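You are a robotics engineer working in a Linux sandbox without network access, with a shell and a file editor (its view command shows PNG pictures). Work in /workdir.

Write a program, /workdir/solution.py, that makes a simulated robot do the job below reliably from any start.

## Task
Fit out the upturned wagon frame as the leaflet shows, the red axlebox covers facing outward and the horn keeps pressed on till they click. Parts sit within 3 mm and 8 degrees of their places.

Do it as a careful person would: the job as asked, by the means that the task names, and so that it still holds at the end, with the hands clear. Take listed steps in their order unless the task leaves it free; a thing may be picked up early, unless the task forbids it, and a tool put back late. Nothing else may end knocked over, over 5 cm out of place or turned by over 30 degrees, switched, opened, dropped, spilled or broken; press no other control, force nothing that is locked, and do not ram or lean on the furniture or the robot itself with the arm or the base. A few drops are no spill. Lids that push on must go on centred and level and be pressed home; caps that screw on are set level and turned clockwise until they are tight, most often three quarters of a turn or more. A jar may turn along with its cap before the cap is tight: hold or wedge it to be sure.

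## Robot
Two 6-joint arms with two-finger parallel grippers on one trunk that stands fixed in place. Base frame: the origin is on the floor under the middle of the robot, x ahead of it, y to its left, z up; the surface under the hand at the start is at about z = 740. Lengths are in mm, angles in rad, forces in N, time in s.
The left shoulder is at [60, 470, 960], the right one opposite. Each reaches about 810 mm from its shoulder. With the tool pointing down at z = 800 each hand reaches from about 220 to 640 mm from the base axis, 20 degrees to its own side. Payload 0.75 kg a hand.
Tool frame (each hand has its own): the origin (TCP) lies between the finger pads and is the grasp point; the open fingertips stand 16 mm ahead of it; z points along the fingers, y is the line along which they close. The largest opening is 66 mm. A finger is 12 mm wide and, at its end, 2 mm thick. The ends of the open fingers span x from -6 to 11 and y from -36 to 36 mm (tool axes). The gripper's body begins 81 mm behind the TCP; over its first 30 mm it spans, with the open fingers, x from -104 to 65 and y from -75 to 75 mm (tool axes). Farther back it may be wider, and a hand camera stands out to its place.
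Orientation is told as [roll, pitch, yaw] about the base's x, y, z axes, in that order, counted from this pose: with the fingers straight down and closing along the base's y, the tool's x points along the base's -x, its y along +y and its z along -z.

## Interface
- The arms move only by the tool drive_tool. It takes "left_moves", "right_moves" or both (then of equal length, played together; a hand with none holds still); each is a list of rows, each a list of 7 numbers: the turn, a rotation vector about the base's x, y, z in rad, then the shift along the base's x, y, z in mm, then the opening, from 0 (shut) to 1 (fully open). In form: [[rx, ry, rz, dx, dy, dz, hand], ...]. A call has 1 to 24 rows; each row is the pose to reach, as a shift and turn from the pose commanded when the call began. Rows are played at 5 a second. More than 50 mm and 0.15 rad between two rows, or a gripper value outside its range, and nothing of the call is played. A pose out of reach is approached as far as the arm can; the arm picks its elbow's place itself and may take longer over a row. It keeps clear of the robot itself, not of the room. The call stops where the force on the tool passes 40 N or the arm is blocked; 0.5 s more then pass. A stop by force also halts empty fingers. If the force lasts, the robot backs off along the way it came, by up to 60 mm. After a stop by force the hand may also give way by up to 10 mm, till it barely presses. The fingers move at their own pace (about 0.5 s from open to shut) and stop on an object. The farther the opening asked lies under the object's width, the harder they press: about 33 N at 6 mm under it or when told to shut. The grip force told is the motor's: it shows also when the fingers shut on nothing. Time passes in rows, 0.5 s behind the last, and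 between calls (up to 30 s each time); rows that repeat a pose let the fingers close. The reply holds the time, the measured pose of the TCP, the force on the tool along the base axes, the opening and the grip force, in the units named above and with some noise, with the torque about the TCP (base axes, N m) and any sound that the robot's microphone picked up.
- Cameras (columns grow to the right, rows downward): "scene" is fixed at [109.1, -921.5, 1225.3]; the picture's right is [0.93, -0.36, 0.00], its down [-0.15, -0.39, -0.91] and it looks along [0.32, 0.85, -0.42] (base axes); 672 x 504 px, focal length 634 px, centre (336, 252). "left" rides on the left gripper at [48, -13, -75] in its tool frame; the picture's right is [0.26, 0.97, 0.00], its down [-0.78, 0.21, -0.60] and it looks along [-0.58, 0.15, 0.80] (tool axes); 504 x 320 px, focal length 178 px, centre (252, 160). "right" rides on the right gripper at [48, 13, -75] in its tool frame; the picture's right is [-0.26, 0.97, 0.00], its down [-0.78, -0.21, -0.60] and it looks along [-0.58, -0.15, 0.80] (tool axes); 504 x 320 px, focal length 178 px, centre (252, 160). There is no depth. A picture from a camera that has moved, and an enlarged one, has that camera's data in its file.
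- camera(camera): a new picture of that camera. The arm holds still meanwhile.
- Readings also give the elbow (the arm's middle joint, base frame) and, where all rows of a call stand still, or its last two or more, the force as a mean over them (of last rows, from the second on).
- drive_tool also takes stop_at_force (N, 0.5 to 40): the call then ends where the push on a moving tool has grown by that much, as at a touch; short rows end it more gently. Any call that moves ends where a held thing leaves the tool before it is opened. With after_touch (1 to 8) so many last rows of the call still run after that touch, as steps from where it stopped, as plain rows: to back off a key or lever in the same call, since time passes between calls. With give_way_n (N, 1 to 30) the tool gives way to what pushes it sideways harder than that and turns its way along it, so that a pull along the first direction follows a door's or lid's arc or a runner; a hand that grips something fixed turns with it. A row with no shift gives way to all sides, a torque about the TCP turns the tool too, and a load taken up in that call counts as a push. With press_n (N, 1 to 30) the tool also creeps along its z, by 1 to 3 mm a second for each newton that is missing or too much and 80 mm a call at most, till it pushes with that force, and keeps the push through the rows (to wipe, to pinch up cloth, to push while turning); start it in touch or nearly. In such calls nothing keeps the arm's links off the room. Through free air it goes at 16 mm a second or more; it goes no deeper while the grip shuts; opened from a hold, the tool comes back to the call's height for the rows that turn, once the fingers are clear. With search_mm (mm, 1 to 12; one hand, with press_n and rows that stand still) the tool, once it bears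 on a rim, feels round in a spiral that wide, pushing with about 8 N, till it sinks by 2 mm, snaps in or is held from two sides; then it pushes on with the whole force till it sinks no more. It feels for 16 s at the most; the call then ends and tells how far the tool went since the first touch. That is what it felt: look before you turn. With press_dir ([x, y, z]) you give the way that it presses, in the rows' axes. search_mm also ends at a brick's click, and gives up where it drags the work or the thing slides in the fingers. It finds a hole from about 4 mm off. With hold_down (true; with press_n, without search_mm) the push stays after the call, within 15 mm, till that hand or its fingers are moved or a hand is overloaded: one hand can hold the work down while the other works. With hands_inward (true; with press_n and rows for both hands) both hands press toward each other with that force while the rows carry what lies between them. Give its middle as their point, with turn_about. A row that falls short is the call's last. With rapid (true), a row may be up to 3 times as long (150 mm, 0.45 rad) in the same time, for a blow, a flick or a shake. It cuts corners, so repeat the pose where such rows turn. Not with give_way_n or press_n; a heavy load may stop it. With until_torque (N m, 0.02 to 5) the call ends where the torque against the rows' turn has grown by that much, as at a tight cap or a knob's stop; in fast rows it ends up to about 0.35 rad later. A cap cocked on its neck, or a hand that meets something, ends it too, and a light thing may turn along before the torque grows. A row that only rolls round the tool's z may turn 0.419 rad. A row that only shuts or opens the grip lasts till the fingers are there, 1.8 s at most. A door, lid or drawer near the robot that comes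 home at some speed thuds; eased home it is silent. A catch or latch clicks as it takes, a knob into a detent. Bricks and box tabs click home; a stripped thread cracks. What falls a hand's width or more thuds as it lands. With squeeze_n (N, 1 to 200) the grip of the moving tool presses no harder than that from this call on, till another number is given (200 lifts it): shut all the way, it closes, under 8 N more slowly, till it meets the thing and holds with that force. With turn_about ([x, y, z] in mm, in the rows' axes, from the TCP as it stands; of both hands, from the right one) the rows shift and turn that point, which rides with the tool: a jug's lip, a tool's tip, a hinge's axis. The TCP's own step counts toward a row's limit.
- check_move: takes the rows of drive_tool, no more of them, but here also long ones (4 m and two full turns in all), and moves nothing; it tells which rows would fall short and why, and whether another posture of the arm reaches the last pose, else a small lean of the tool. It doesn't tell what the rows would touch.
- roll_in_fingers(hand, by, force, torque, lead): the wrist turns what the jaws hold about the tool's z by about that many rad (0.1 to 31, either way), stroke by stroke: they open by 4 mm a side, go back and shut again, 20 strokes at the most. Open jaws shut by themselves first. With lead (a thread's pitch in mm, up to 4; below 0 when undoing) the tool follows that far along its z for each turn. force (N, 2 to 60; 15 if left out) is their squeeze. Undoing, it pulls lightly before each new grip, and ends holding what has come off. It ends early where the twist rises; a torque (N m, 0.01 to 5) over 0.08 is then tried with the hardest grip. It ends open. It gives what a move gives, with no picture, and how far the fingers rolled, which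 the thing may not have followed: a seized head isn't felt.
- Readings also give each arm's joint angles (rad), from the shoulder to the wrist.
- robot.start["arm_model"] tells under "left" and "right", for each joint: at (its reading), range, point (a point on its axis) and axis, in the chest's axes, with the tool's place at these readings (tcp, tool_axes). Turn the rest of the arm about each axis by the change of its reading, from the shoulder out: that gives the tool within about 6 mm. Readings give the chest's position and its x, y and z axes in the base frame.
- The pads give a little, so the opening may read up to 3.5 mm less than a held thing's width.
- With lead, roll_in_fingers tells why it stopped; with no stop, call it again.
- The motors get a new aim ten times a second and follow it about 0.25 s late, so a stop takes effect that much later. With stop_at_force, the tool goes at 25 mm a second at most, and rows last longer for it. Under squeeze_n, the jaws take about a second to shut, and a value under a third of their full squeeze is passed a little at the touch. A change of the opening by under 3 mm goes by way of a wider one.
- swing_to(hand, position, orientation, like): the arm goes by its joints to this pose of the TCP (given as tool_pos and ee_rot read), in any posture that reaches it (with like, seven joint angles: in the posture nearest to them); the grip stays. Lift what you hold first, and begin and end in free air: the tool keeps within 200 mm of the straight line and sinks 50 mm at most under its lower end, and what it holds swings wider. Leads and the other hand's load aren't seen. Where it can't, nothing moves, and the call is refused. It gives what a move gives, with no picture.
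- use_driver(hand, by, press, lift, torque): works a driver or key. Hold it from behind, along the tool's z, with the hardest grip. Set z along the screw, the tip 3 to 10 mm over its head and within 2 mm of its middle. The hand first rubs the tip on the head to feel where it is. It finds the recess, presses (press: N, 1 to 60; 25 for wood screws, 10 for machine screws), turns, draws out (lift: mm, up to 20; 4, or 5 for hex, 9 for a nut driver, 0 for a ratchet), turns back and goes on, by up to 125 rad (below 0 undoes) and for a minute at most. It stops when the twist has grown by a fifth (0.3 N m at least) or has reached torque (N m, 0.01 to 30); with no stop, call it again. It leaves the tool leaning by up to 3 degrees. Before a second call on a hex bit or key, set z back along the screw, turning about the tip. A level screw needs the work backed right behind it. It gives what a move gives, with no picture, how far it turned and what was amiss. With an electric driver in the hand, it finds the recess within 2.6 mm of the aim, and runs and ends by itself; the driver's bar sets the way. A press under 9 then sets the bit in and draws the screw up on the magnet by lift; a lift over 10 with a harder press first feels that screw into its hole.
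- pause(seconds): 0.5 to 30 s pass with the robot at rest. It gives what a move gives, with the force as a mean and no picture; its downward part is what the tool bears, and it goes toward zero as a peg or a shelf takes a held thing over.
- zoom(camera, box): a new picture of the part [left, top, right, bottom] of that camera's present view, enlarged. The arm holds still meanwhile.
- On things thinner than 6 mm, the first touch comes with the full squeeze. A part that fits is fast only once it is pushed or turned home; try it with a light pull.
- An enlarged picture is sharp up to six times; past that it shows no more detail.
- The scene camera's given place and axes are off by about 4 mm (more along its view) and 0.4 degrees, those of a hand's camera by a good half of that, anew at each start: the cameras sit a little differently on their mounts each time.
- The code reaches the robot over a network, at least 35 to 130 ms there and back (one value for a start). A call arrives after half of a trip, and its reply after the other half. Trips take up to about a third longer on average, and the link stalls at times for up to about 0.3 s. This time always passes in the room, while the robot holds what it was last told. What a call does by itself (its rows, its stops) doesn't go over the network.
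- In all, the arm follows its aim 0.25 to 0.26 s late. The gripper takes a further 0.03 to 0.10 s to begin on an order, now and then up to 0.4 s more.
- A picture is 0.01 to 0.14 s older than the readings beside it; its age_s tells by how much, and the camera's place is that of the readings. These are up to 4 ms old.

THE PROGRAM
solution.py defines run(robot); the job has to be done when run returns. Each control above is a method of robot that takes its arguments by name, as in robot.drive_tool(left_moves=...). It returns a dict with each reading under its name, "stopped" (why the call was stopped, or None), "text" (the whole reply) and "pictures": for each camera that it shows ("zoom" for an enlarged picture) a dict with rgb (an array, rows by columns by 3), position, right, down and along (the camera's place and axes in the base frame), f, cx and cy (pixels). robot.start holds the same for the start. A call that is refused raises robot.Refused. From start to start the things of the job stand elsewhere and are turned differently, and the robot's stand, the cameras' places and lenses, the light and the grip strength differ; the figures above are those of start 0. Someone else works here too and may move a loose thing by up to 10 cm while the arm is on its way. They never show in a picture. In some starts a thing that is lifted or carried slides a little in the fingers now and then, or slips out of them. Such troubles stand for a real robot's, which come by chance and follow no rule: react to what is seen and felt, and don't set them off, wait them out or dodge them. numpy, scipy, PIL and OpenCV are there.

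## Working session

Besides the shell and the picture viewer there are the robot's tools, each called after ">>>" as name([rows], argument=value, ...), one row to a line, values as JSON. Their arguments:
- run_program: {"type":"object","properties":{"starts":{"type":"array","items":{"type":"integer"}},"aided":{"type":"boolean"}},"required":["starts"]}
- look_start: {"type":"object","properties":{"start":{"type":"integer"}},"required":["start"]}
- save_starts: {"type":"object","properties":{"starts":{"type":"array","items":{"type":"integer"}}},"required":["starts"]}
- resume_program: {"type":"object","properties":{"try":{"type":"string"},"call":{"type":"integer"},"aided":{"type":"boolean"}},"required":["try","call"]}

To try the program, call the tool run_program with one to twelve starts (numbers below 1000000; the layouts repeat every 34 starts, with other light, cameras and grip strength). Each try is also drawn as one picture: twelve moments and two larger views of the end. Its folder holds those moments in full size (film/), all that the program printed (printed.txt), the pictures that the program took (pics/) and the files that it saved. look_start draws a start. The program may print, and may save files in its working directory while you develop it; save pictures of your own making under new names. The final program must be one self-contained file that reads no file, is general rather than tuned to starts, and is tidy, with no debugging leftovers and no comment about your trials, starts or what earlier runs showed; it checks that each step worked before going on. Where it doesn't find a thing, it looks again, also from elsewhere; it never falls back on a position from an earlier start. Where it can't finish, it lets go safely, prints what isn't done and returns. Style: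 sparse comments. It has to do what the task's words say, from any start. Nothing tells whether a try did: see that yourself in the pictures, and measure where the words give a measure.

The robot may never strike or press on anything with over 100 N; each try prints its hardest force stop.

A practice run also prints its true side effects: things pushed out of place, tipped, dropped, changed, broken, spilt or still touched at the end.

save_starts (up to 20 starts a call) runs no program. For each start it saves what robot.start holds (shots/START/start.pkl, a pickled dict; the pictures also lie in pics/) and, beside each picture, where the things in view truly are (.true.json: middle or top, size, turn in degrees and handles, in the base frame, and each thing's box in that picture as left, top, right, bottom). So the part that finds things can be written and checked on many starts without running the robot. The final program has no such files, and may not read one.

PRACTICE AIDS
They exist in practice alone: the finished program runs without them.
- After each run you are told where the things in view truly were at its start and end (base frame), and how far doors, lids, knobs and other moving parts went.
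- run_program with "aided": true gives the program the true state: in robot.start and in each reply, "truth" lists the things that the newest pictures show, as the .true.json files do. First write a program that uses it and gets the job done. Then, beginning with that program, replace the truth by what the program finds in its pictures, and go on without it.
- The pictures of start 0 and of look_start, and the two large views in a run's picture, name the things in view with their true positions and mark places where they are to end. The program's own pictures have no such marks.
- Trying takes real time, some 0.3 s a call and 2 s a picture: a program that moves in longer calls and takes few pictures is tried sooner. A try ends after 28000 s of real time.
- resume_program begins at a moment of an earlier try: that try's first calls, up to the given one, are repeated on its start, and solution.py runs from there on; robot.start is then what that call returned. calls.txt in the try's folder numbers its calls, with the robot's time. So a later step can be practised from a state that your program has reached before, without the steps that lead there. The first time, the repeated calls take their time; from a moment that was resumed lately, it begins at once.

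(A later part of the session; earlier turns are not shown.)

>>> run_program(starts=[1,2,3,5,6,7,10,11,12], aided=true)

```text
start 1: the program ran to its end; ended at 3429 s after 3004 calls; force stops 1, the hardest at 40 N; side effects: none; picture: runs/033_start1/film.png
truly, at the start (base frame, mm): wagon frame middle [535.0, 6.0, 774.0], turned -82.0 degrees; axle spring middle [637.0, -374.0, 749.0], turned 142.0 degrees; axlebox middle [588.0, -226.0, 760.0], turned 131.0 degrees; buffer middle [348.0, 338.0, 762.0], turned 3.0 degrees; axle spring middle [332.0, -100.0, 749.0], turned -84.0 degrees; axlebox middle [298.0, -181.0, 750.0], turned 177.0 degrees; buffer middle [353.0, 244.0, 762.0], turned 3.0 degrees; axle spring middle [383.0, -292.0, 759.0], turned -175.0 degrees; axlebox middle [672.0, -351.0, 750.0], turned -105.0 degrees; buffer middle [405.0, 356.0, 762.0], turned -177.0 degrees; axle spring middle [352.0, -31.0, 749.0], turned -13.0 degrees; axlebox middle [401.0, -67.0, 750.0], turned -62.0 degrees; buffer middle [410.0, 261.0, 762.0], turned -177.0 degrees; wheelset middle [532.0, 356.0, 781.0], turned -87.0 degrees; wheelset middle [537.0, 256.0, 781.0], turned -87.0 degrees; brake cylinder middle [565.0, -335.0, 771.0], turned -112.0 degrees
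truly, at the end (base frame, mm): wagon frame middle [473.0, -10.0, 774.0], turned -127.0 degrees; axlebox middle [460.0, 82.0, 790.0], turned -127.0 degrees; buffer middle [520.0, 124.0, 759.0], turned 123.0 degrees; buffer middle [426.0, -144.0, 759.0], turned -58.0 degrees; axlebox middle [381.0, -21.0, 790.0], turned -127.0 degrees; buffer middle [357.0, -90.0, 759.0], turned 135.0 degrees; buffer middle [591.0, 72.0, 759.0], turned 164.0 degrees; wheelset middle [435.0, -62.0, 792.0], turned -127.0 degrees; wheelset middle [512.0, 42.0, 792.0], turned -127.0 degrees; brake cylinder middle [473.0, -10.0, 767.0], turned -128.0 degrees; horn keep middle [381.0, -21.0, 807.0], turned -127.0 degrees; horn keep middle [460.0, 82.0, 807.0], turned -127.0 degrees; horn keep middle [565.0, 2.0, 807.0], turned 53.0 degrees; horn keep middle [486.0, -101.0, 807.0], turned -127.0 degrees; axlebox board middle [480.0, -325.0, 748.0], turned -90.0 degrees; wheel board middle [470.0, 302.0, 747.0], turned -87.0 degrees
All parts are fitted.
387 483s no way to bring a buffer to its place; 411 510s no way to bring a buffer to its place; 437 549s no way to bring a buffer to its place; 462 582s no way to bring a buffer to its place; 1704 2133s the keep doesn't go in; 1801 2235s a buffer doesn't sit in its place; 1894 2373s the buffer has been moved; 2065 2545s a buffer is not to be found; 2144 2612s a buffer is not to be found; 2221 2676s a buffer is not to be found; 2298 2737s a buffer is not to be found; 2377 2806s a buffer is not to be found; 2458 2881s a buffer is not to be found; 2537 2948s a buffer is not to be found; 2627 3044s a buffer is not to be found; 2706 3113s a buffer is not to be found; 2796 3192s left arm: stopped 
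cpu 177 rss 324

start 2: the program ran to its end; ended at 2581 s after 2229 calls; force stops 0; side effects: none; picture: runs/033_start2/film.png
truly, at the start (base frame, mm): wagon frame middle [533.0, 128.0, 774.0], turned -88.0 degrees; axle spring middle [673.0, -244.0, 749.0], turned 67.0 degrees; axlebox middle [443.0, -298.0, 760.0], turned 113.0 degrees; buffer middle [336.0, 474.0, 762.0], turned 1.0 degrees; axle spring middle [416.0, -185.0, 759.0], turned 91.0 degrees; axlebox middle [318.0, -231.0, 755.0], turned 178.0 degrees; buffer middle [338.0, 379.0, 762.0], turned 1.0 degrees; axle spring middle [289.0, 111.0, 749.0], turned -109.0 degrees; axlebox middle [364.0, -98.0, 750.0], turned -114.0 degrees; buffer middle [394.0, 489.0, 762.0], turned -179.0 degrees; axle spring middle [405.0, 42.0, 749.0], turned 178.0 degrees; axlebox middle [382.0, -377.0, 750.0], turned -169.0 degrees; buffer middle [395.0, 394.0, 762.0], turned -179.0 degrees; wheelset middle [520.0, 485.0, 781.0], turned -89.0 degrees; wheelset middle [522.0, 385.0, 781.0], turned -89.0 degrees; brake cylinder middle [490.0, -95.0, 761.0], turned 79.0 degrees
truly, at the end (base frame, mm): wagon frame middle [354.0, 93.0, 774.0], turned -77.0 degrees; axlebox middle [303.0, 15.0, 790.0], turned -77.0 degrees; buffer middle [281.0, 214.0, 759.0], turned 179.0 degrees; axlebox middle [405.0, 172.0, 790.0], turned 103.0 degrees; buffer middle [367.0, 234.0, 759.0], turned 33.0 degrees; axlebox middle [274.0, 141.0, 790.0], turned -77.0 degrees; buffer middle [341.0, -49.0, 759.0], turned 33.0 degrees; axle spring middle [275.0, 142.0, 771.0], turned -5.0 degrees; axlebox middle [434.0, 44.0, 790.0], turned 103.0 degrees; buffer middle [427.0, -29.0, 759.0], turned 33.0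 degrees; wheelset middle [367.0, 29.0, 792.0], turned 103.0 degrees; wheelset middle [339.0, 156.0, 792.0], turned -77.0 degrees; brake cylinder middle [355.0, 93.0, 767.0], turned 118.0 degrees; horn keep middle [404.0, 171.0, 807.0], turned 102.0 degrees; horn keep middle [275.0, 142.0, 807.0], turned -77.0 degrees; horn keep middle [433.0, 44.0, 807.0], turned 103.0 degrees
All parts are fitted.
510 626s the spring has been moved; 1568 1833s the frame can't be gripped; 1572 1837s the frame can't be gripped; 1576 1840s the frame can't be gripped; 1580 1844s the frame can't be gripped; 1584 1848s the frame can't be gripped; 1587 1851s the frame can't be gripped; 1796 2130s a buffer doesn't sit in its place; 1810 2147s a buffer doesn't sit in its place; 2021 2380s a buffer doesn't sit in its place; 2067 2428s a buffer doesn't sit in its place
cpu 131 rss 361

start 3: the program ran to its end; ended at 2214 s after 1880 calls; force stops 1, the hardest at 40 N; side effects: none; picture: runs/033_start3/film.png
truly, at the start (base frame, mm): wagon frame middle [525.0, 7.0, 774.0], turned -99.0 degrees; axle spring middle [289.0, -28.0, 749.0], turned 119.0 degrees; axlebox middle [397.0, -65.0, 750.0], turned 104.0 degrees; buffer middle [344.0, 390.0, 762.0], turned 6.0 degrees; axle spring middle [676.0, -250.0, 749.0], turned 12.0 degrees; axlebox middle [532.0, -472.0, 750.0], turned 161.0 degrees; buffer middle [353.0, 296.0, 762.0], turned 6.0 degrees; axle spring middle [389.0, 34.0, 749.0], turned -26.0 degrees; axlebox middle [313.0, -278.0, 750.0], turned -102.0 degrees; buffer middle [400.0, 410.0, 762.0], turned -174.0 degrees; axle spring middle [637.0, -376.0, 749.0], turned -39.0 degrees; axlebox middle [314.0, -413.0, 754.0], turned 6.0 degrees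; buffer middle [410.0, 316.0, 762.0], turned -174.0 degrees; wheelset middle [526.0, 417.0, 781.0], turned -84.0 degrees; wheelset middle [537.0, 317.0, 781.0], turned -84.0 degrees; brake cylinder middle [594.0, -224.0, 771.0], turned -69.0 degrees
truly, at the end (base frame, mm): wagon frame middle [423.0, -14.0, 774.0], turned -58.0 degrees; buffer middle [315.0, 77.0, 759.0], turned -169.0 degrees; axlebox middle [332.0, 6.0, 790.0], turned -58.0 degrees; buffer middle [456.0, -152.0, 759.0], turned -128.0 degrees; axlebox middle [400.0, -105.0, 790.0], turned -58.0 degrees; buffer middle [390.0, 123.0, 759.0], turned 27.0 degrees; buffer middle [531.0, -106.0, 759.0], turned 38.0 degrees; wheelset middle [457.0, -69.0, 792.0], turned 122.0 degrees; wheelset middle [390.0, 42.0, 792.0], turned -59.0 degrees; brake cylinder middle [423.0, -15.0, 767.0], turned -30.0 degrees; horn keep middle [445.0, 76.0, 807.0], turned -59.0 degrees; horn keep middle [401.0, -104.0, 807.0], turned -58.0 degrees; horn keep middle [513.0, -35.0, 807.0], turned 122.0 degrees; horn keep middle [333.0, 6.0, 807.0], turned -58.0 degrees; wheel board middle [467.0, 360.0, 747.0], turned -84.0 degrees; axlebox board middle [480.0, -325.0, 748.0], turned -90.0 degrees
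All parts are fitted.
1367 1601s right arm: stopped in row 5 (right hand): the force on the ; 1627 1942s a buffer doesn't sit in its place; 1758 2076s a buffer doesn't sit in its place
cpu 109 rss 364

start 5: the program ran to its end; ended at 2294 s after 2408 calls; force stops 0; side effects: wg spring1 on the floor; picture: runs/033_start5/film.png
truly, at the start (base frame, mm): wagon frame middle [535.0, 32.0, 774.0], turned -9.0 degrees; axle spring middle [638.0, -132.0, 749.0], turned 91.0 degrees; axlebox middle [504.0, -521.0, 750.0], turned -31.0 degrees; buffer middle [391.0, 315.0, 762.0], turned 4.0 degrees; axle spring middle [363.0, -5.0, 749.0], turned -9.0 degrees; axlebox middle [617.0, -313.0, 760.0], turned 38.0 degrees; buffer middle [398.0, 220.0, 762.0], turned 4.0 degrees; axle spring middle [634.0, -416.0, 759.0], turned 7.0 degrees; axlebox middle [703.0, -338.0, 750.0], turned -42.0 degrees; buffer middle [448.0, 333.0, 762.0], turned -176.0 degrees; axle spring middle [484.0, -272.0, 759.0], turned 158.0 degrees; axlebox middle [659.0, -223.0, 750.0], turned -63.0 degrees; buffer middle [455.0, 238.0, 762.0], turned -176.0 degrees; wheelset middle [575.0, 335.0, 781.0], turned -86.0 degrees; wheelset middle [582.0, 236.0, 781.0], turned -86.0 degrees; brake cylinder middle [579.0, -443.0, 771.0], turned -70.0 degrees
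truly, at the end (base frame, mm): wagon frame middle [429.0, -77.0, 774.0], turned 88.0 degrees; axlebox middle [504.0, -521.0, 750.0], turned -31.0 degrees; buffer middle [478.0, 57.0, 759.0], turned 157.0 degrees; axlebox middle [617.0, -313.0, 760.0], turned 38.0 degrees; buffer middle [381.0, -211.0, 759.0], turned 179.0 degrees; axlebox middle [703.0, -338.0, 750.0], turned -42.0 degrees; buffer middle [469.0, -214.0, 759.0], turned 18.0 degrees; axle spring middle [498.0, -15.0, 771.0], turned -128.0 degrees; axlebox middle [659.0, -223.0, 750.0], turned -63.0 degrees; buffer middle [390.0, 60.0, 759.0], turned -24.0 degrees; wheelset middle [575.0, 335.0, 781.0], turned -86.0 degrees; wheelset middle [582.0, 236.0, 781.0], turned -86.0 degrees; brake cylinder middle [429.0, -78.0, 767.0], turned -22.0 degrees; horn keep middle [580.0, -219.0, 746.0], turned -34.0 degrees; horn keep middle [469.0, -392.0, 756.0], turned 113.0 degrees; horn keep middle [437.0, -581.0, 746.0], turned 91.0 degrees
Not fitted: 1 x spring, 4 x axlebox, 2 x wheelset, 4 x keep
245 313s the spring has been moved; 949 1123s the cylinder can't be lined up; 1183 1332s the cylinder doesn't go in; 1489 1651s a spring is not to be found; 1560 1701s a spring is not to be found; 1630 1750s a spring is not to be found; 1700 1797s a spring is not to be found; 1770 1845s a spring is not to be found; 1840 1893s a spring is not to be found; 1910 1942s a spring is not to be found; 1987 2002s a spring is not to be found; 2057 2046s a spring is not to be found; 2127 2096s a spring is not to be found; 2197 2144s a spring is not to be found; 2267 2191s a spring is not to be found; 2337 2240s a spring is not to be found; 2407 2290s a spring is not to be found
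cpu 126 rss 342

start 6: the program ran to its end; ended at 1758 s after 1420 calls; force stops 0; side effects: none; picture: runs/033_start6/film.png
truly, at the start (base frame, mm): wagon frame middle [535.0, 34.0, 774.0], turned -85.0 degrees; axle spring middle [533.0, -348.0, 759.0], turned 12.0 degrees; axlebox middle [417.0, -398.0, 760.0], turned 79.0 degrees; buffer middle [342.0, 393.0, 762.0], turned 4.0 degrees; axle spring middle [613.0, -227.0, 759.0], turned 79.0 degrees; axlebox middle [464.0, -285.0, 760.0], turned -155.0 degrees; buffer middle [350.0, 299.0, 762.0], turned 4.0 degrees; axle spring middle [300.0, -85.0, 749.0], turned 135.0 degrees; axlebox middle [329.0, -127.0, 750.0], turned -122.0 degrees; buffer middle [399.0, 412.0, 762.0], turned -175.0 degrees; axle spring middle [392.0, -291.0, 759.0], turned -147.0 degrees; axlebox middle [399.0, -79.0, 750.0], turned 16.0 degrees; buffer middle [406.0, 318.0, 762.0], turned -175.0 degrees; wheelset middle [525.0, 416.0, 781.0], turned -86.0 degrees; wheelset middle [533.0, 316.0, 781.0], turned -86.0 degrees; brake cylinder middle [427.0, -196.0, 761.0], turned -166.0 degrees
truly, at the end (base frame, mm): wagon frame middle [414.0, -45.0, 774.0], turned -89.0 degrees; axlebox middle [347.0, -110.0, 790.0], turned -89.0 degrees; axlebox middle [481.0, -109.0, 790.0], turned 91.0 degrees; buffer middle [371.0, -180.0, 759.0], turned -159.0 degrees; buffer middle [459.0, -179.0, 759.0], turned 7.0 degrees; axlebox middle [346.0, 19.0, 790.0], turned -89.0 degrees; buffer middle [456.0, 91.0, 759.0], turned -20.0 degrees; wheelset middle [413.0, -109.0, 792.0], turned 91.0 degrees; wheelset middle [412.0, 20.0, 792.0], turned -89.0 degrees; brake cylinder middle [414.0, -45.0, 767.0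], turned 132.0 degrees; horn keep middle [479.0, 21.0, 807.0], turned -89.0 degrees; horn keep middle [347.0, 19.0, 807.0], turned -88.0 degrees; horn keep middle [480.0, -109.0, 807.0], turned -89.0 degrees; horn keep middle [763.0, -303.0, 746.0], turned 152.0 degrees; wheel board middle [464.0, 360.0, 747.0], turned -86.0 degrees; axlebox board middle [480.0, -325.0, 748.0], turned -90.0 degrees
Not fitted: 1 x keep
1240 1508s no way to bring a keep to its place; 1244 1515s no way to bring a keep to its place; 1270 1556s no way to bring a keep to its place; 1274 1560s no way to bring a keep to its place; 1299 1593s no way to bring a keep to its place; 1303 1597s no way to bring a keep to its place; 1327 1629s no way to bring a keep to its place; 1331 1633s no way to bring a keep to its place; 1357 1673s no way to bring a keep to its place; 1361 1677s no way to bring a keep to its place; 1387 1716s no way to bring a keep to its place; 1391 1720s no way to bring a keep to its place; 1415 1749s no way to bring a keep to its place; 1419 1753s no way to bring a keep to its place
cpu 88 rss 360

start 7: the program ran to its end; ended at 1097 s after 845 calls; force stops 0; side effects: none; picture: runs/033_start7/film.png
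truly, at the start (base frame, mm): wagon frame middle [544.0, -23.0, 774.0], turned -91.0 degrees; axle spring middle [579.0, -395.0, 759.0], turned -8.0 degrees; axlebox middle [330.0, -507.0, 750.0], turned -6.0 degrees; buffer middle [357.0, 302.0, 762.0], turned 3.0 degrees; axle spring middle [399.0, -66.0, 749.0], turned 129.0 degrees; axlebox middle [318.0, -435.0, 756.0], turned -165.0 degrees; buffer middle [362.0, 207.0, 762.0], turned 3.0 degrees; axle spring middle [342.0, -245.0, 749.0], turned 66.0 degrees; axlebox middle [417.0, -181.0, 750.0], turned -115.0 degrees; buffer middle [415.0, 319.0, 762.0], turned -177.0 degrees; axle spring middle [605.0, -290.0, 759.0], turned 24.0 degrees; axlebox middle [486.0, -322.0, 760.0], turned 48.0 degrees; buffer middle [420.0, 224.0, 762.0], turned -177.0 degrees; wheelset middle [541.0, 319.0, 781.0], turned -87.0 degrees; wheelset middle [546.0, 220.0, 781.0], turned -87.0 degrees; brake cylinder middle [593.0, -243.0, 761.0], turned -167.0 degrees
truly, at the end (base frame, mm): wagon frame middle [416.0, -59.0, 774.0], turned -90.0 degrees; axle spring middle [579.0, -395.0, 759.0], turned -8.0 degrees; axlebox middle [330.0, -507.0, 750.0], turned -6.0 degrees; buffer middle [357.0, 302.0, 762.0], turned 3.0 degrees; axle spring middle [440.0, -437.0, 759.0], turned 9.0 degrees; axlebox middle [318.0, -435.0, 755.0], turned -165.0 degrees; axle spring middle [462.0, -614.0, 749.0], turned -144.0 degrees; axlebox middle [521.0, -454.0, 760.0], turned 165.0 degrees; buffer middle [461.0, 77.0, 759.0], turned -7.0 degrees; axle spring middle [605.0, -290.0, 759.0], turned 24.0 degrees; axlebox middle [486.0, -322.0, 760.0], turned 48.0 degrees; buffer middle [420.0, 224.0, 762.0], turned -177.0 degrees; wheelset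 middle [541.0, 319.0, 781.0], turned -87.0 degrees; wheelset middle [546.0, 220.0, 781.0], turned -87.0 degrees; brake cylinder middle [593.0, -243.0, 761.0], turned -167.0 degrees; horn keep middle [421.0, -535.0, 746.0], turned -14.0 degrees
Not fitted: 2 x buffer, 1 x cylinder, 4 x spring, 4 x axlebox, 2 x wheelset, 4 x keep
488 605s no way to bring a buffer to its place; 513 643s no way to bring a buffer to its place; 537 672s no way to bring a buffer to its place; 563 712s no way to bring a buffer to its place; 588 746s no way to bring a buffer to its place; 612 776s no way to bring a buffer to its place; 636 804s no way to bring a buffer to its place; 660 833s no way to bring a buffer to its place; 686 874s no way to bring a buffer to its place; 710 908s no way to bring a buffer to its place; 736 948s no way to bring a buffer to its place; 794 1021s no way to bring a buffer to its place; 820 1060s no way to bring a buffer to its place; 844 1092s no way to bring a buffer to its place
cpu 80 rss 344

start 10: the program ran to its end; ended at 1871 s after 1512 calls; force stops 0; side effects: none; picture: runs/033_start10/film.png
truly, at the start (base frame, mm): wagon frame middle [539.0, 16.0, 774.0], turned -92.0 degrees; axle spring middle [310.0, -128.0, 749.0], turned 45.0 degrees; axlebox middle [530.0, -194.0, 753.0], turned -150.0 degrees; buffer middle [362.0, 404.0, 762.0], turned -5.0 degrees; axle spring middle [554.0, -309.0, 759.0], turned 102.0 degrees; axlebox middle [341.0, -56.0, 750.0], turned 166.0 degrees; buffer middle [354.0, 310.0, 762.0], turned -5.0 degrees; axle spring middle [452.0, -398.0, 759.0], turned -1.0 degrees; axlebox middle [433.0, -189.0, 750.0], turned 119.0 degrees; buffer middle [421.0, 414.0, 762.0], turned 175.0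 degrees; axle spring middle [350.0, -236.0, 759.0], turned 66.0 degrees; axlebox middle [298.0, -292.0, 750.0], turned -9.0 degrees; buffer middle [413.0, 319.0, 762.0], turned 175.0 degrees; wheelset middle [547.0, 396.0, 781.0], turned -95.0 degrees; wheelset middle [538.0, 297.0, 781.0], turned -95.0 degrees; brake cylinder middle [617.0, -173.0, 761.0], turned 93.0 degrees
truly, at the end (base frame, mm): wagon frame middle [396.0, -39.0, 774.0], turned -85.0 degrees; axlebox middle [335.0, -110.0, 790.0], turned -85.0 degrees; buffer middle [427.0, 100.0, 759.0], turned 165.0 degrees; axlebox middle [469.0, -97.0, 790.0], turned 95.0 degrees; buffer middle [340.0, 92.0, 759.0], turned 26.0 degrees; axlebox middle [457.0, 33.0, 790.0], turned 95.0 degrees; buffer middle [365.0, -177.0, 759.0], turned 165.0 degrees; axlebox middle [323.0, 20.0, 790.0], turned -84.0 degrees; buffer middle [453.0, -169.0, 759.0], turned 26.0 degrees; wheelset middle [401.0, -104.0, 792.0], turned 95.0 degrees; wheelset middle [389.0, 26.0, 792.0], turned -85.0 degrees; brake cylinder middle [397.0, -39.0, 767.0], turned 148.0 degrees; horn keep middle [324.0, 20.0, 807.0], turned 96.0 degrees; horn keep middle [456.0, 32.0, 807.0], turned 96.0 degrees; horn keep middle [337.0, -110.0, 807.0], turned 96.0 degrees; horn keep middle [468.0, -97.0, 807.0], turned 96.0 degrees
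All parts are fitted.
245 296s the frame has been moved; 1401 1746s the keep is not seen in the fingers
cpu 83 rss 345

start 11: the program ran to its end; ended at 1707 s after 1480 calls; force stops 0; side effects: none; picture: runs/033_start11/film.png
truly, at the start (base frame, mm): wagon frame middle [513.0, 38.0, 774.0], turned 88.0 degrees; axlebox middle [297.0, -438.0, 750.0], turned 84.0 degrees; buffer middle [347.0, 375.0, 762.0], turned 2.0 degrees; axle spring middle [367.0, -159.0, 749.0], turned -168.0 degrees; axlebox middle [612.0, -163.0, 750.0], turned 172.0 degrees; buffer middle [350.0, 280.0, 762.0], turned 2.0 degrees; axle spring middle [396.0, -426.0, 759.0], turned -102.0 degrees; axlebox middle [343.0, -347.0, 760.0], turned 129.0 degrees; buffer middle [404.0, 392.0, 762.0], turned -178.0 degrees; axle spring middle [292.0, -361.0, 749.0], turned -38.0 degrees; axlebox middle [311.0, -190.0, 750.0], turned 120.0 degrees; buffer middle [407.0, 297.0, 762.0], turned -178.0 degrees; wheelset middle [531.0, 389.0, 781.0], turned -88.0 degrees; wheelset middle [534.0, 289.0, 781.0], turned -88.0 degrees; brake cylinder middle [560.0, -307.0, 771.0], turned 47.0 degrees; horn keep middle [420.0, -139.0, 746.0], turned 0.0 degrees
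truly, at the end (base frame, mm): wagon frame middle [387.0, -38.0, 774.0], turned 93.0 degrees; axlebox middle [315.0, 23.0, 790.0], turned -87.0 degrees; buffer middle [335.0, 95.0, 759.0], turned 163.0 degrees; axlebox middle [458.0, -99.0, 790.0], turned 93.0 degrees; buffer middle [350.0, -175.0, 759.0], turned -156.0 degrees; axlebox middle [323.0, -107.0, 790.0], turned -87.0 degrees; buffer middle [438.0, -170.0, 759.0], turned 10.0 degrees; axlebox middle [450.0, 31.0, 790.0], turned 93.0 degrees; buffer middle [423.0, 100.0, 759.0], turned -3.0 degrees; wheelset middle [382.0, 27.0, 792.0], turned 93.0 degrees; wheelset middle [390.0, -103.0, 792.0], turned -87.0 degrees; brake cylinder middle [387.0, -38.0, 767.0], turned -157.0 degrees; horn keep middle [449.0, 31.0, 807.0], turned -87.0 degrees; horn keep middle [456.0, -99.0, 807.0], turned 93.0 degrees; horn keep middle [317.0, 23.0, 807.0], turned -86.0 degrees; horn keep middle [324.0, -106.0, 807.0], turned 94.0 degrees
All parts are fitted.
960 1141s right arm: stopped in row 11 (right hand): the held thing le
cpu 81 rss 342

start 12: the program ran to its end; ended at 2067 s after 1821 calls; force stops 0; side effects: none; picture: runs/033_start12/film.png
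truly, at the start (base frame, mm): wagon frame middle [410.0, -61.0, 774.0], turned 1.0 degrees; axle spring middle [357.0, -182.0, 749.0], turned -174.0 degrees; axlebox middle [506.0, -287.0, 750.0], turned -50.0 degrees; buffer middle [315.0, 293.0, 762.0], turned -3.0 degrees; axle spring middle [393.0, -473.0, 759.0], turned 85.0 degrees; axlebox middle [452.0, -444.0, 760.0], turned 7.0 degrees; buffer middle [311.0, 198.0, 762.0], turned -3.0 degrees; axle spring middle [374.0, -226.0, 749.0], turned -20.0 degrees; axlebox middle [490.0, -178.0, 750.0], turned 51.0 degrees; buffer middle [373.0, 304.0, 762.0], turned 178.0 degrees; axle spring middle [561.0, -395.0, 759.0], turned -113.0 degrees; axlebox middle [613.0, -354.0, 750.0], turned -109.0 degrees; buffer middle [369.0, 209.0, 762.0], turned 178.0 degrees; wheelset middle [499.0, 292.0, 781.0], turned -93.0 degrees; wheelset middle [495.0, 192.0, 781.0], turned -93.0 degrees; brake cylinder middle [470.0, -233.0, 761.0], turned -63.0 degrees
truly, at the end (base frame, mm): wagon frame middle [374.0, -96.0, 774.0], turned -84.0 degrees; axlebox middle [448.0, -154.0, 790.0], turned 96.0 degrees; buffer middle [403.0, 43.0, 759.0], turned 166.0 degrees; axlebox middle [314.0, -168.0, 790.0], turned -84.0 degrees; buffer middle [432.0, -226.0, 759.0], turned -14.0 degrees; axlebox middle [433.0, -25.0, 790.0], turned 96.0 degrees; buffer middle [345.0, -235.0, 759.0], turned 180.0 degrees; axle spring middle [447.0, -154.0, 771.0], turned 170.0 degrees; axlebox middle [300.0, -39.0, 790.0], turned -84.0 degrees; buffer middle [316.0, 33.0, 759.0], turned -153.0 degrees; wheelset middle [380.0, -161.0, 792.0], turned -84.0 degrees; wheelset middle [366.0, -32.0, 792.0], turned -84.0 degrees; brake cylinder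 middle [374.0, -96.0, 767.0], turned 62.0 degrees; horn keep middle [301.0, -39.0, 807.0], turned -84.0 degrees; horn keep middle [432.0, -24.0, 807.0], turned 96.0 degrees; horn keep middle [315.0, -168.0, 807.0], turned -84.0 degrees
All parts are fitted.
46 57s the views of the frame don't agree; 427 469s row 4 steps farther than a row can; nothing moved !! _answer:; 700 802s no way to bring a buffer to its place; 725 838s no way to bring a buffer to its place; 891 1051s no way to bring a buffer to its place; 918 1094s no way to bring a buffer to its place; 942 1126s no way to bring a buffer to its place; 966 1157s no way to bring a buffer to its place; 990 1188s no way to bring a buffer to its place; 1014 1220s no way to bring a buffer to its place; 1038 1252s no way to bring a buffer to its place
cpu 130 rss 350
```

```bash
cd /workdir; ls; wc -l src/*.py exp/*.py; ls runs | tail -20
```

```text
build.py
exp
pics
runs
shots
solution.py
src
start0
tmp
tools
   206 src/a_geom.py
   121 src/b_parts.py
   278 src/c_vision.py
   276 src/d_arm.py
    57 src/e_calibration.py
   282 src/f_finding.py
    92 src/g_bench.py
   213 src/h_worker.py
   110 src/i_grips.py
   156 src/i_room.py
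   217 src/j_handler.py
   214 src/k_fitter.py
    41 exp/base.py
    16 exp/e1.py
    16 exp/e10.py
     3 exp/e11.py
    35 exp/e12.py
     7 exp/e13.py
     7 exp/e14.py
    10 exp/e15.py
    16 exp/e16.py
     5 exp/e17.py
    17 exp/e18.py
    30 exp/e2.py
    39 exp/e3.py
    30 exp/e4.py
    16 exp/e5.py
     6 exp/e6.py
    13 exp/e7.py
    17 exp/e8.py
    18 exp/e9.py
    14 exp/full.py
    62 exp/log.py
  2640 total
030_start4
031_start0
031_start10
031_start15
031_start4
031_start9
032_start1
032_start10
032_start11
032_start12
032_start13
033_start1
033_start10
033_start11
033_start12
033_start2
033_start3
033_start5
033_start6
033_start7
```

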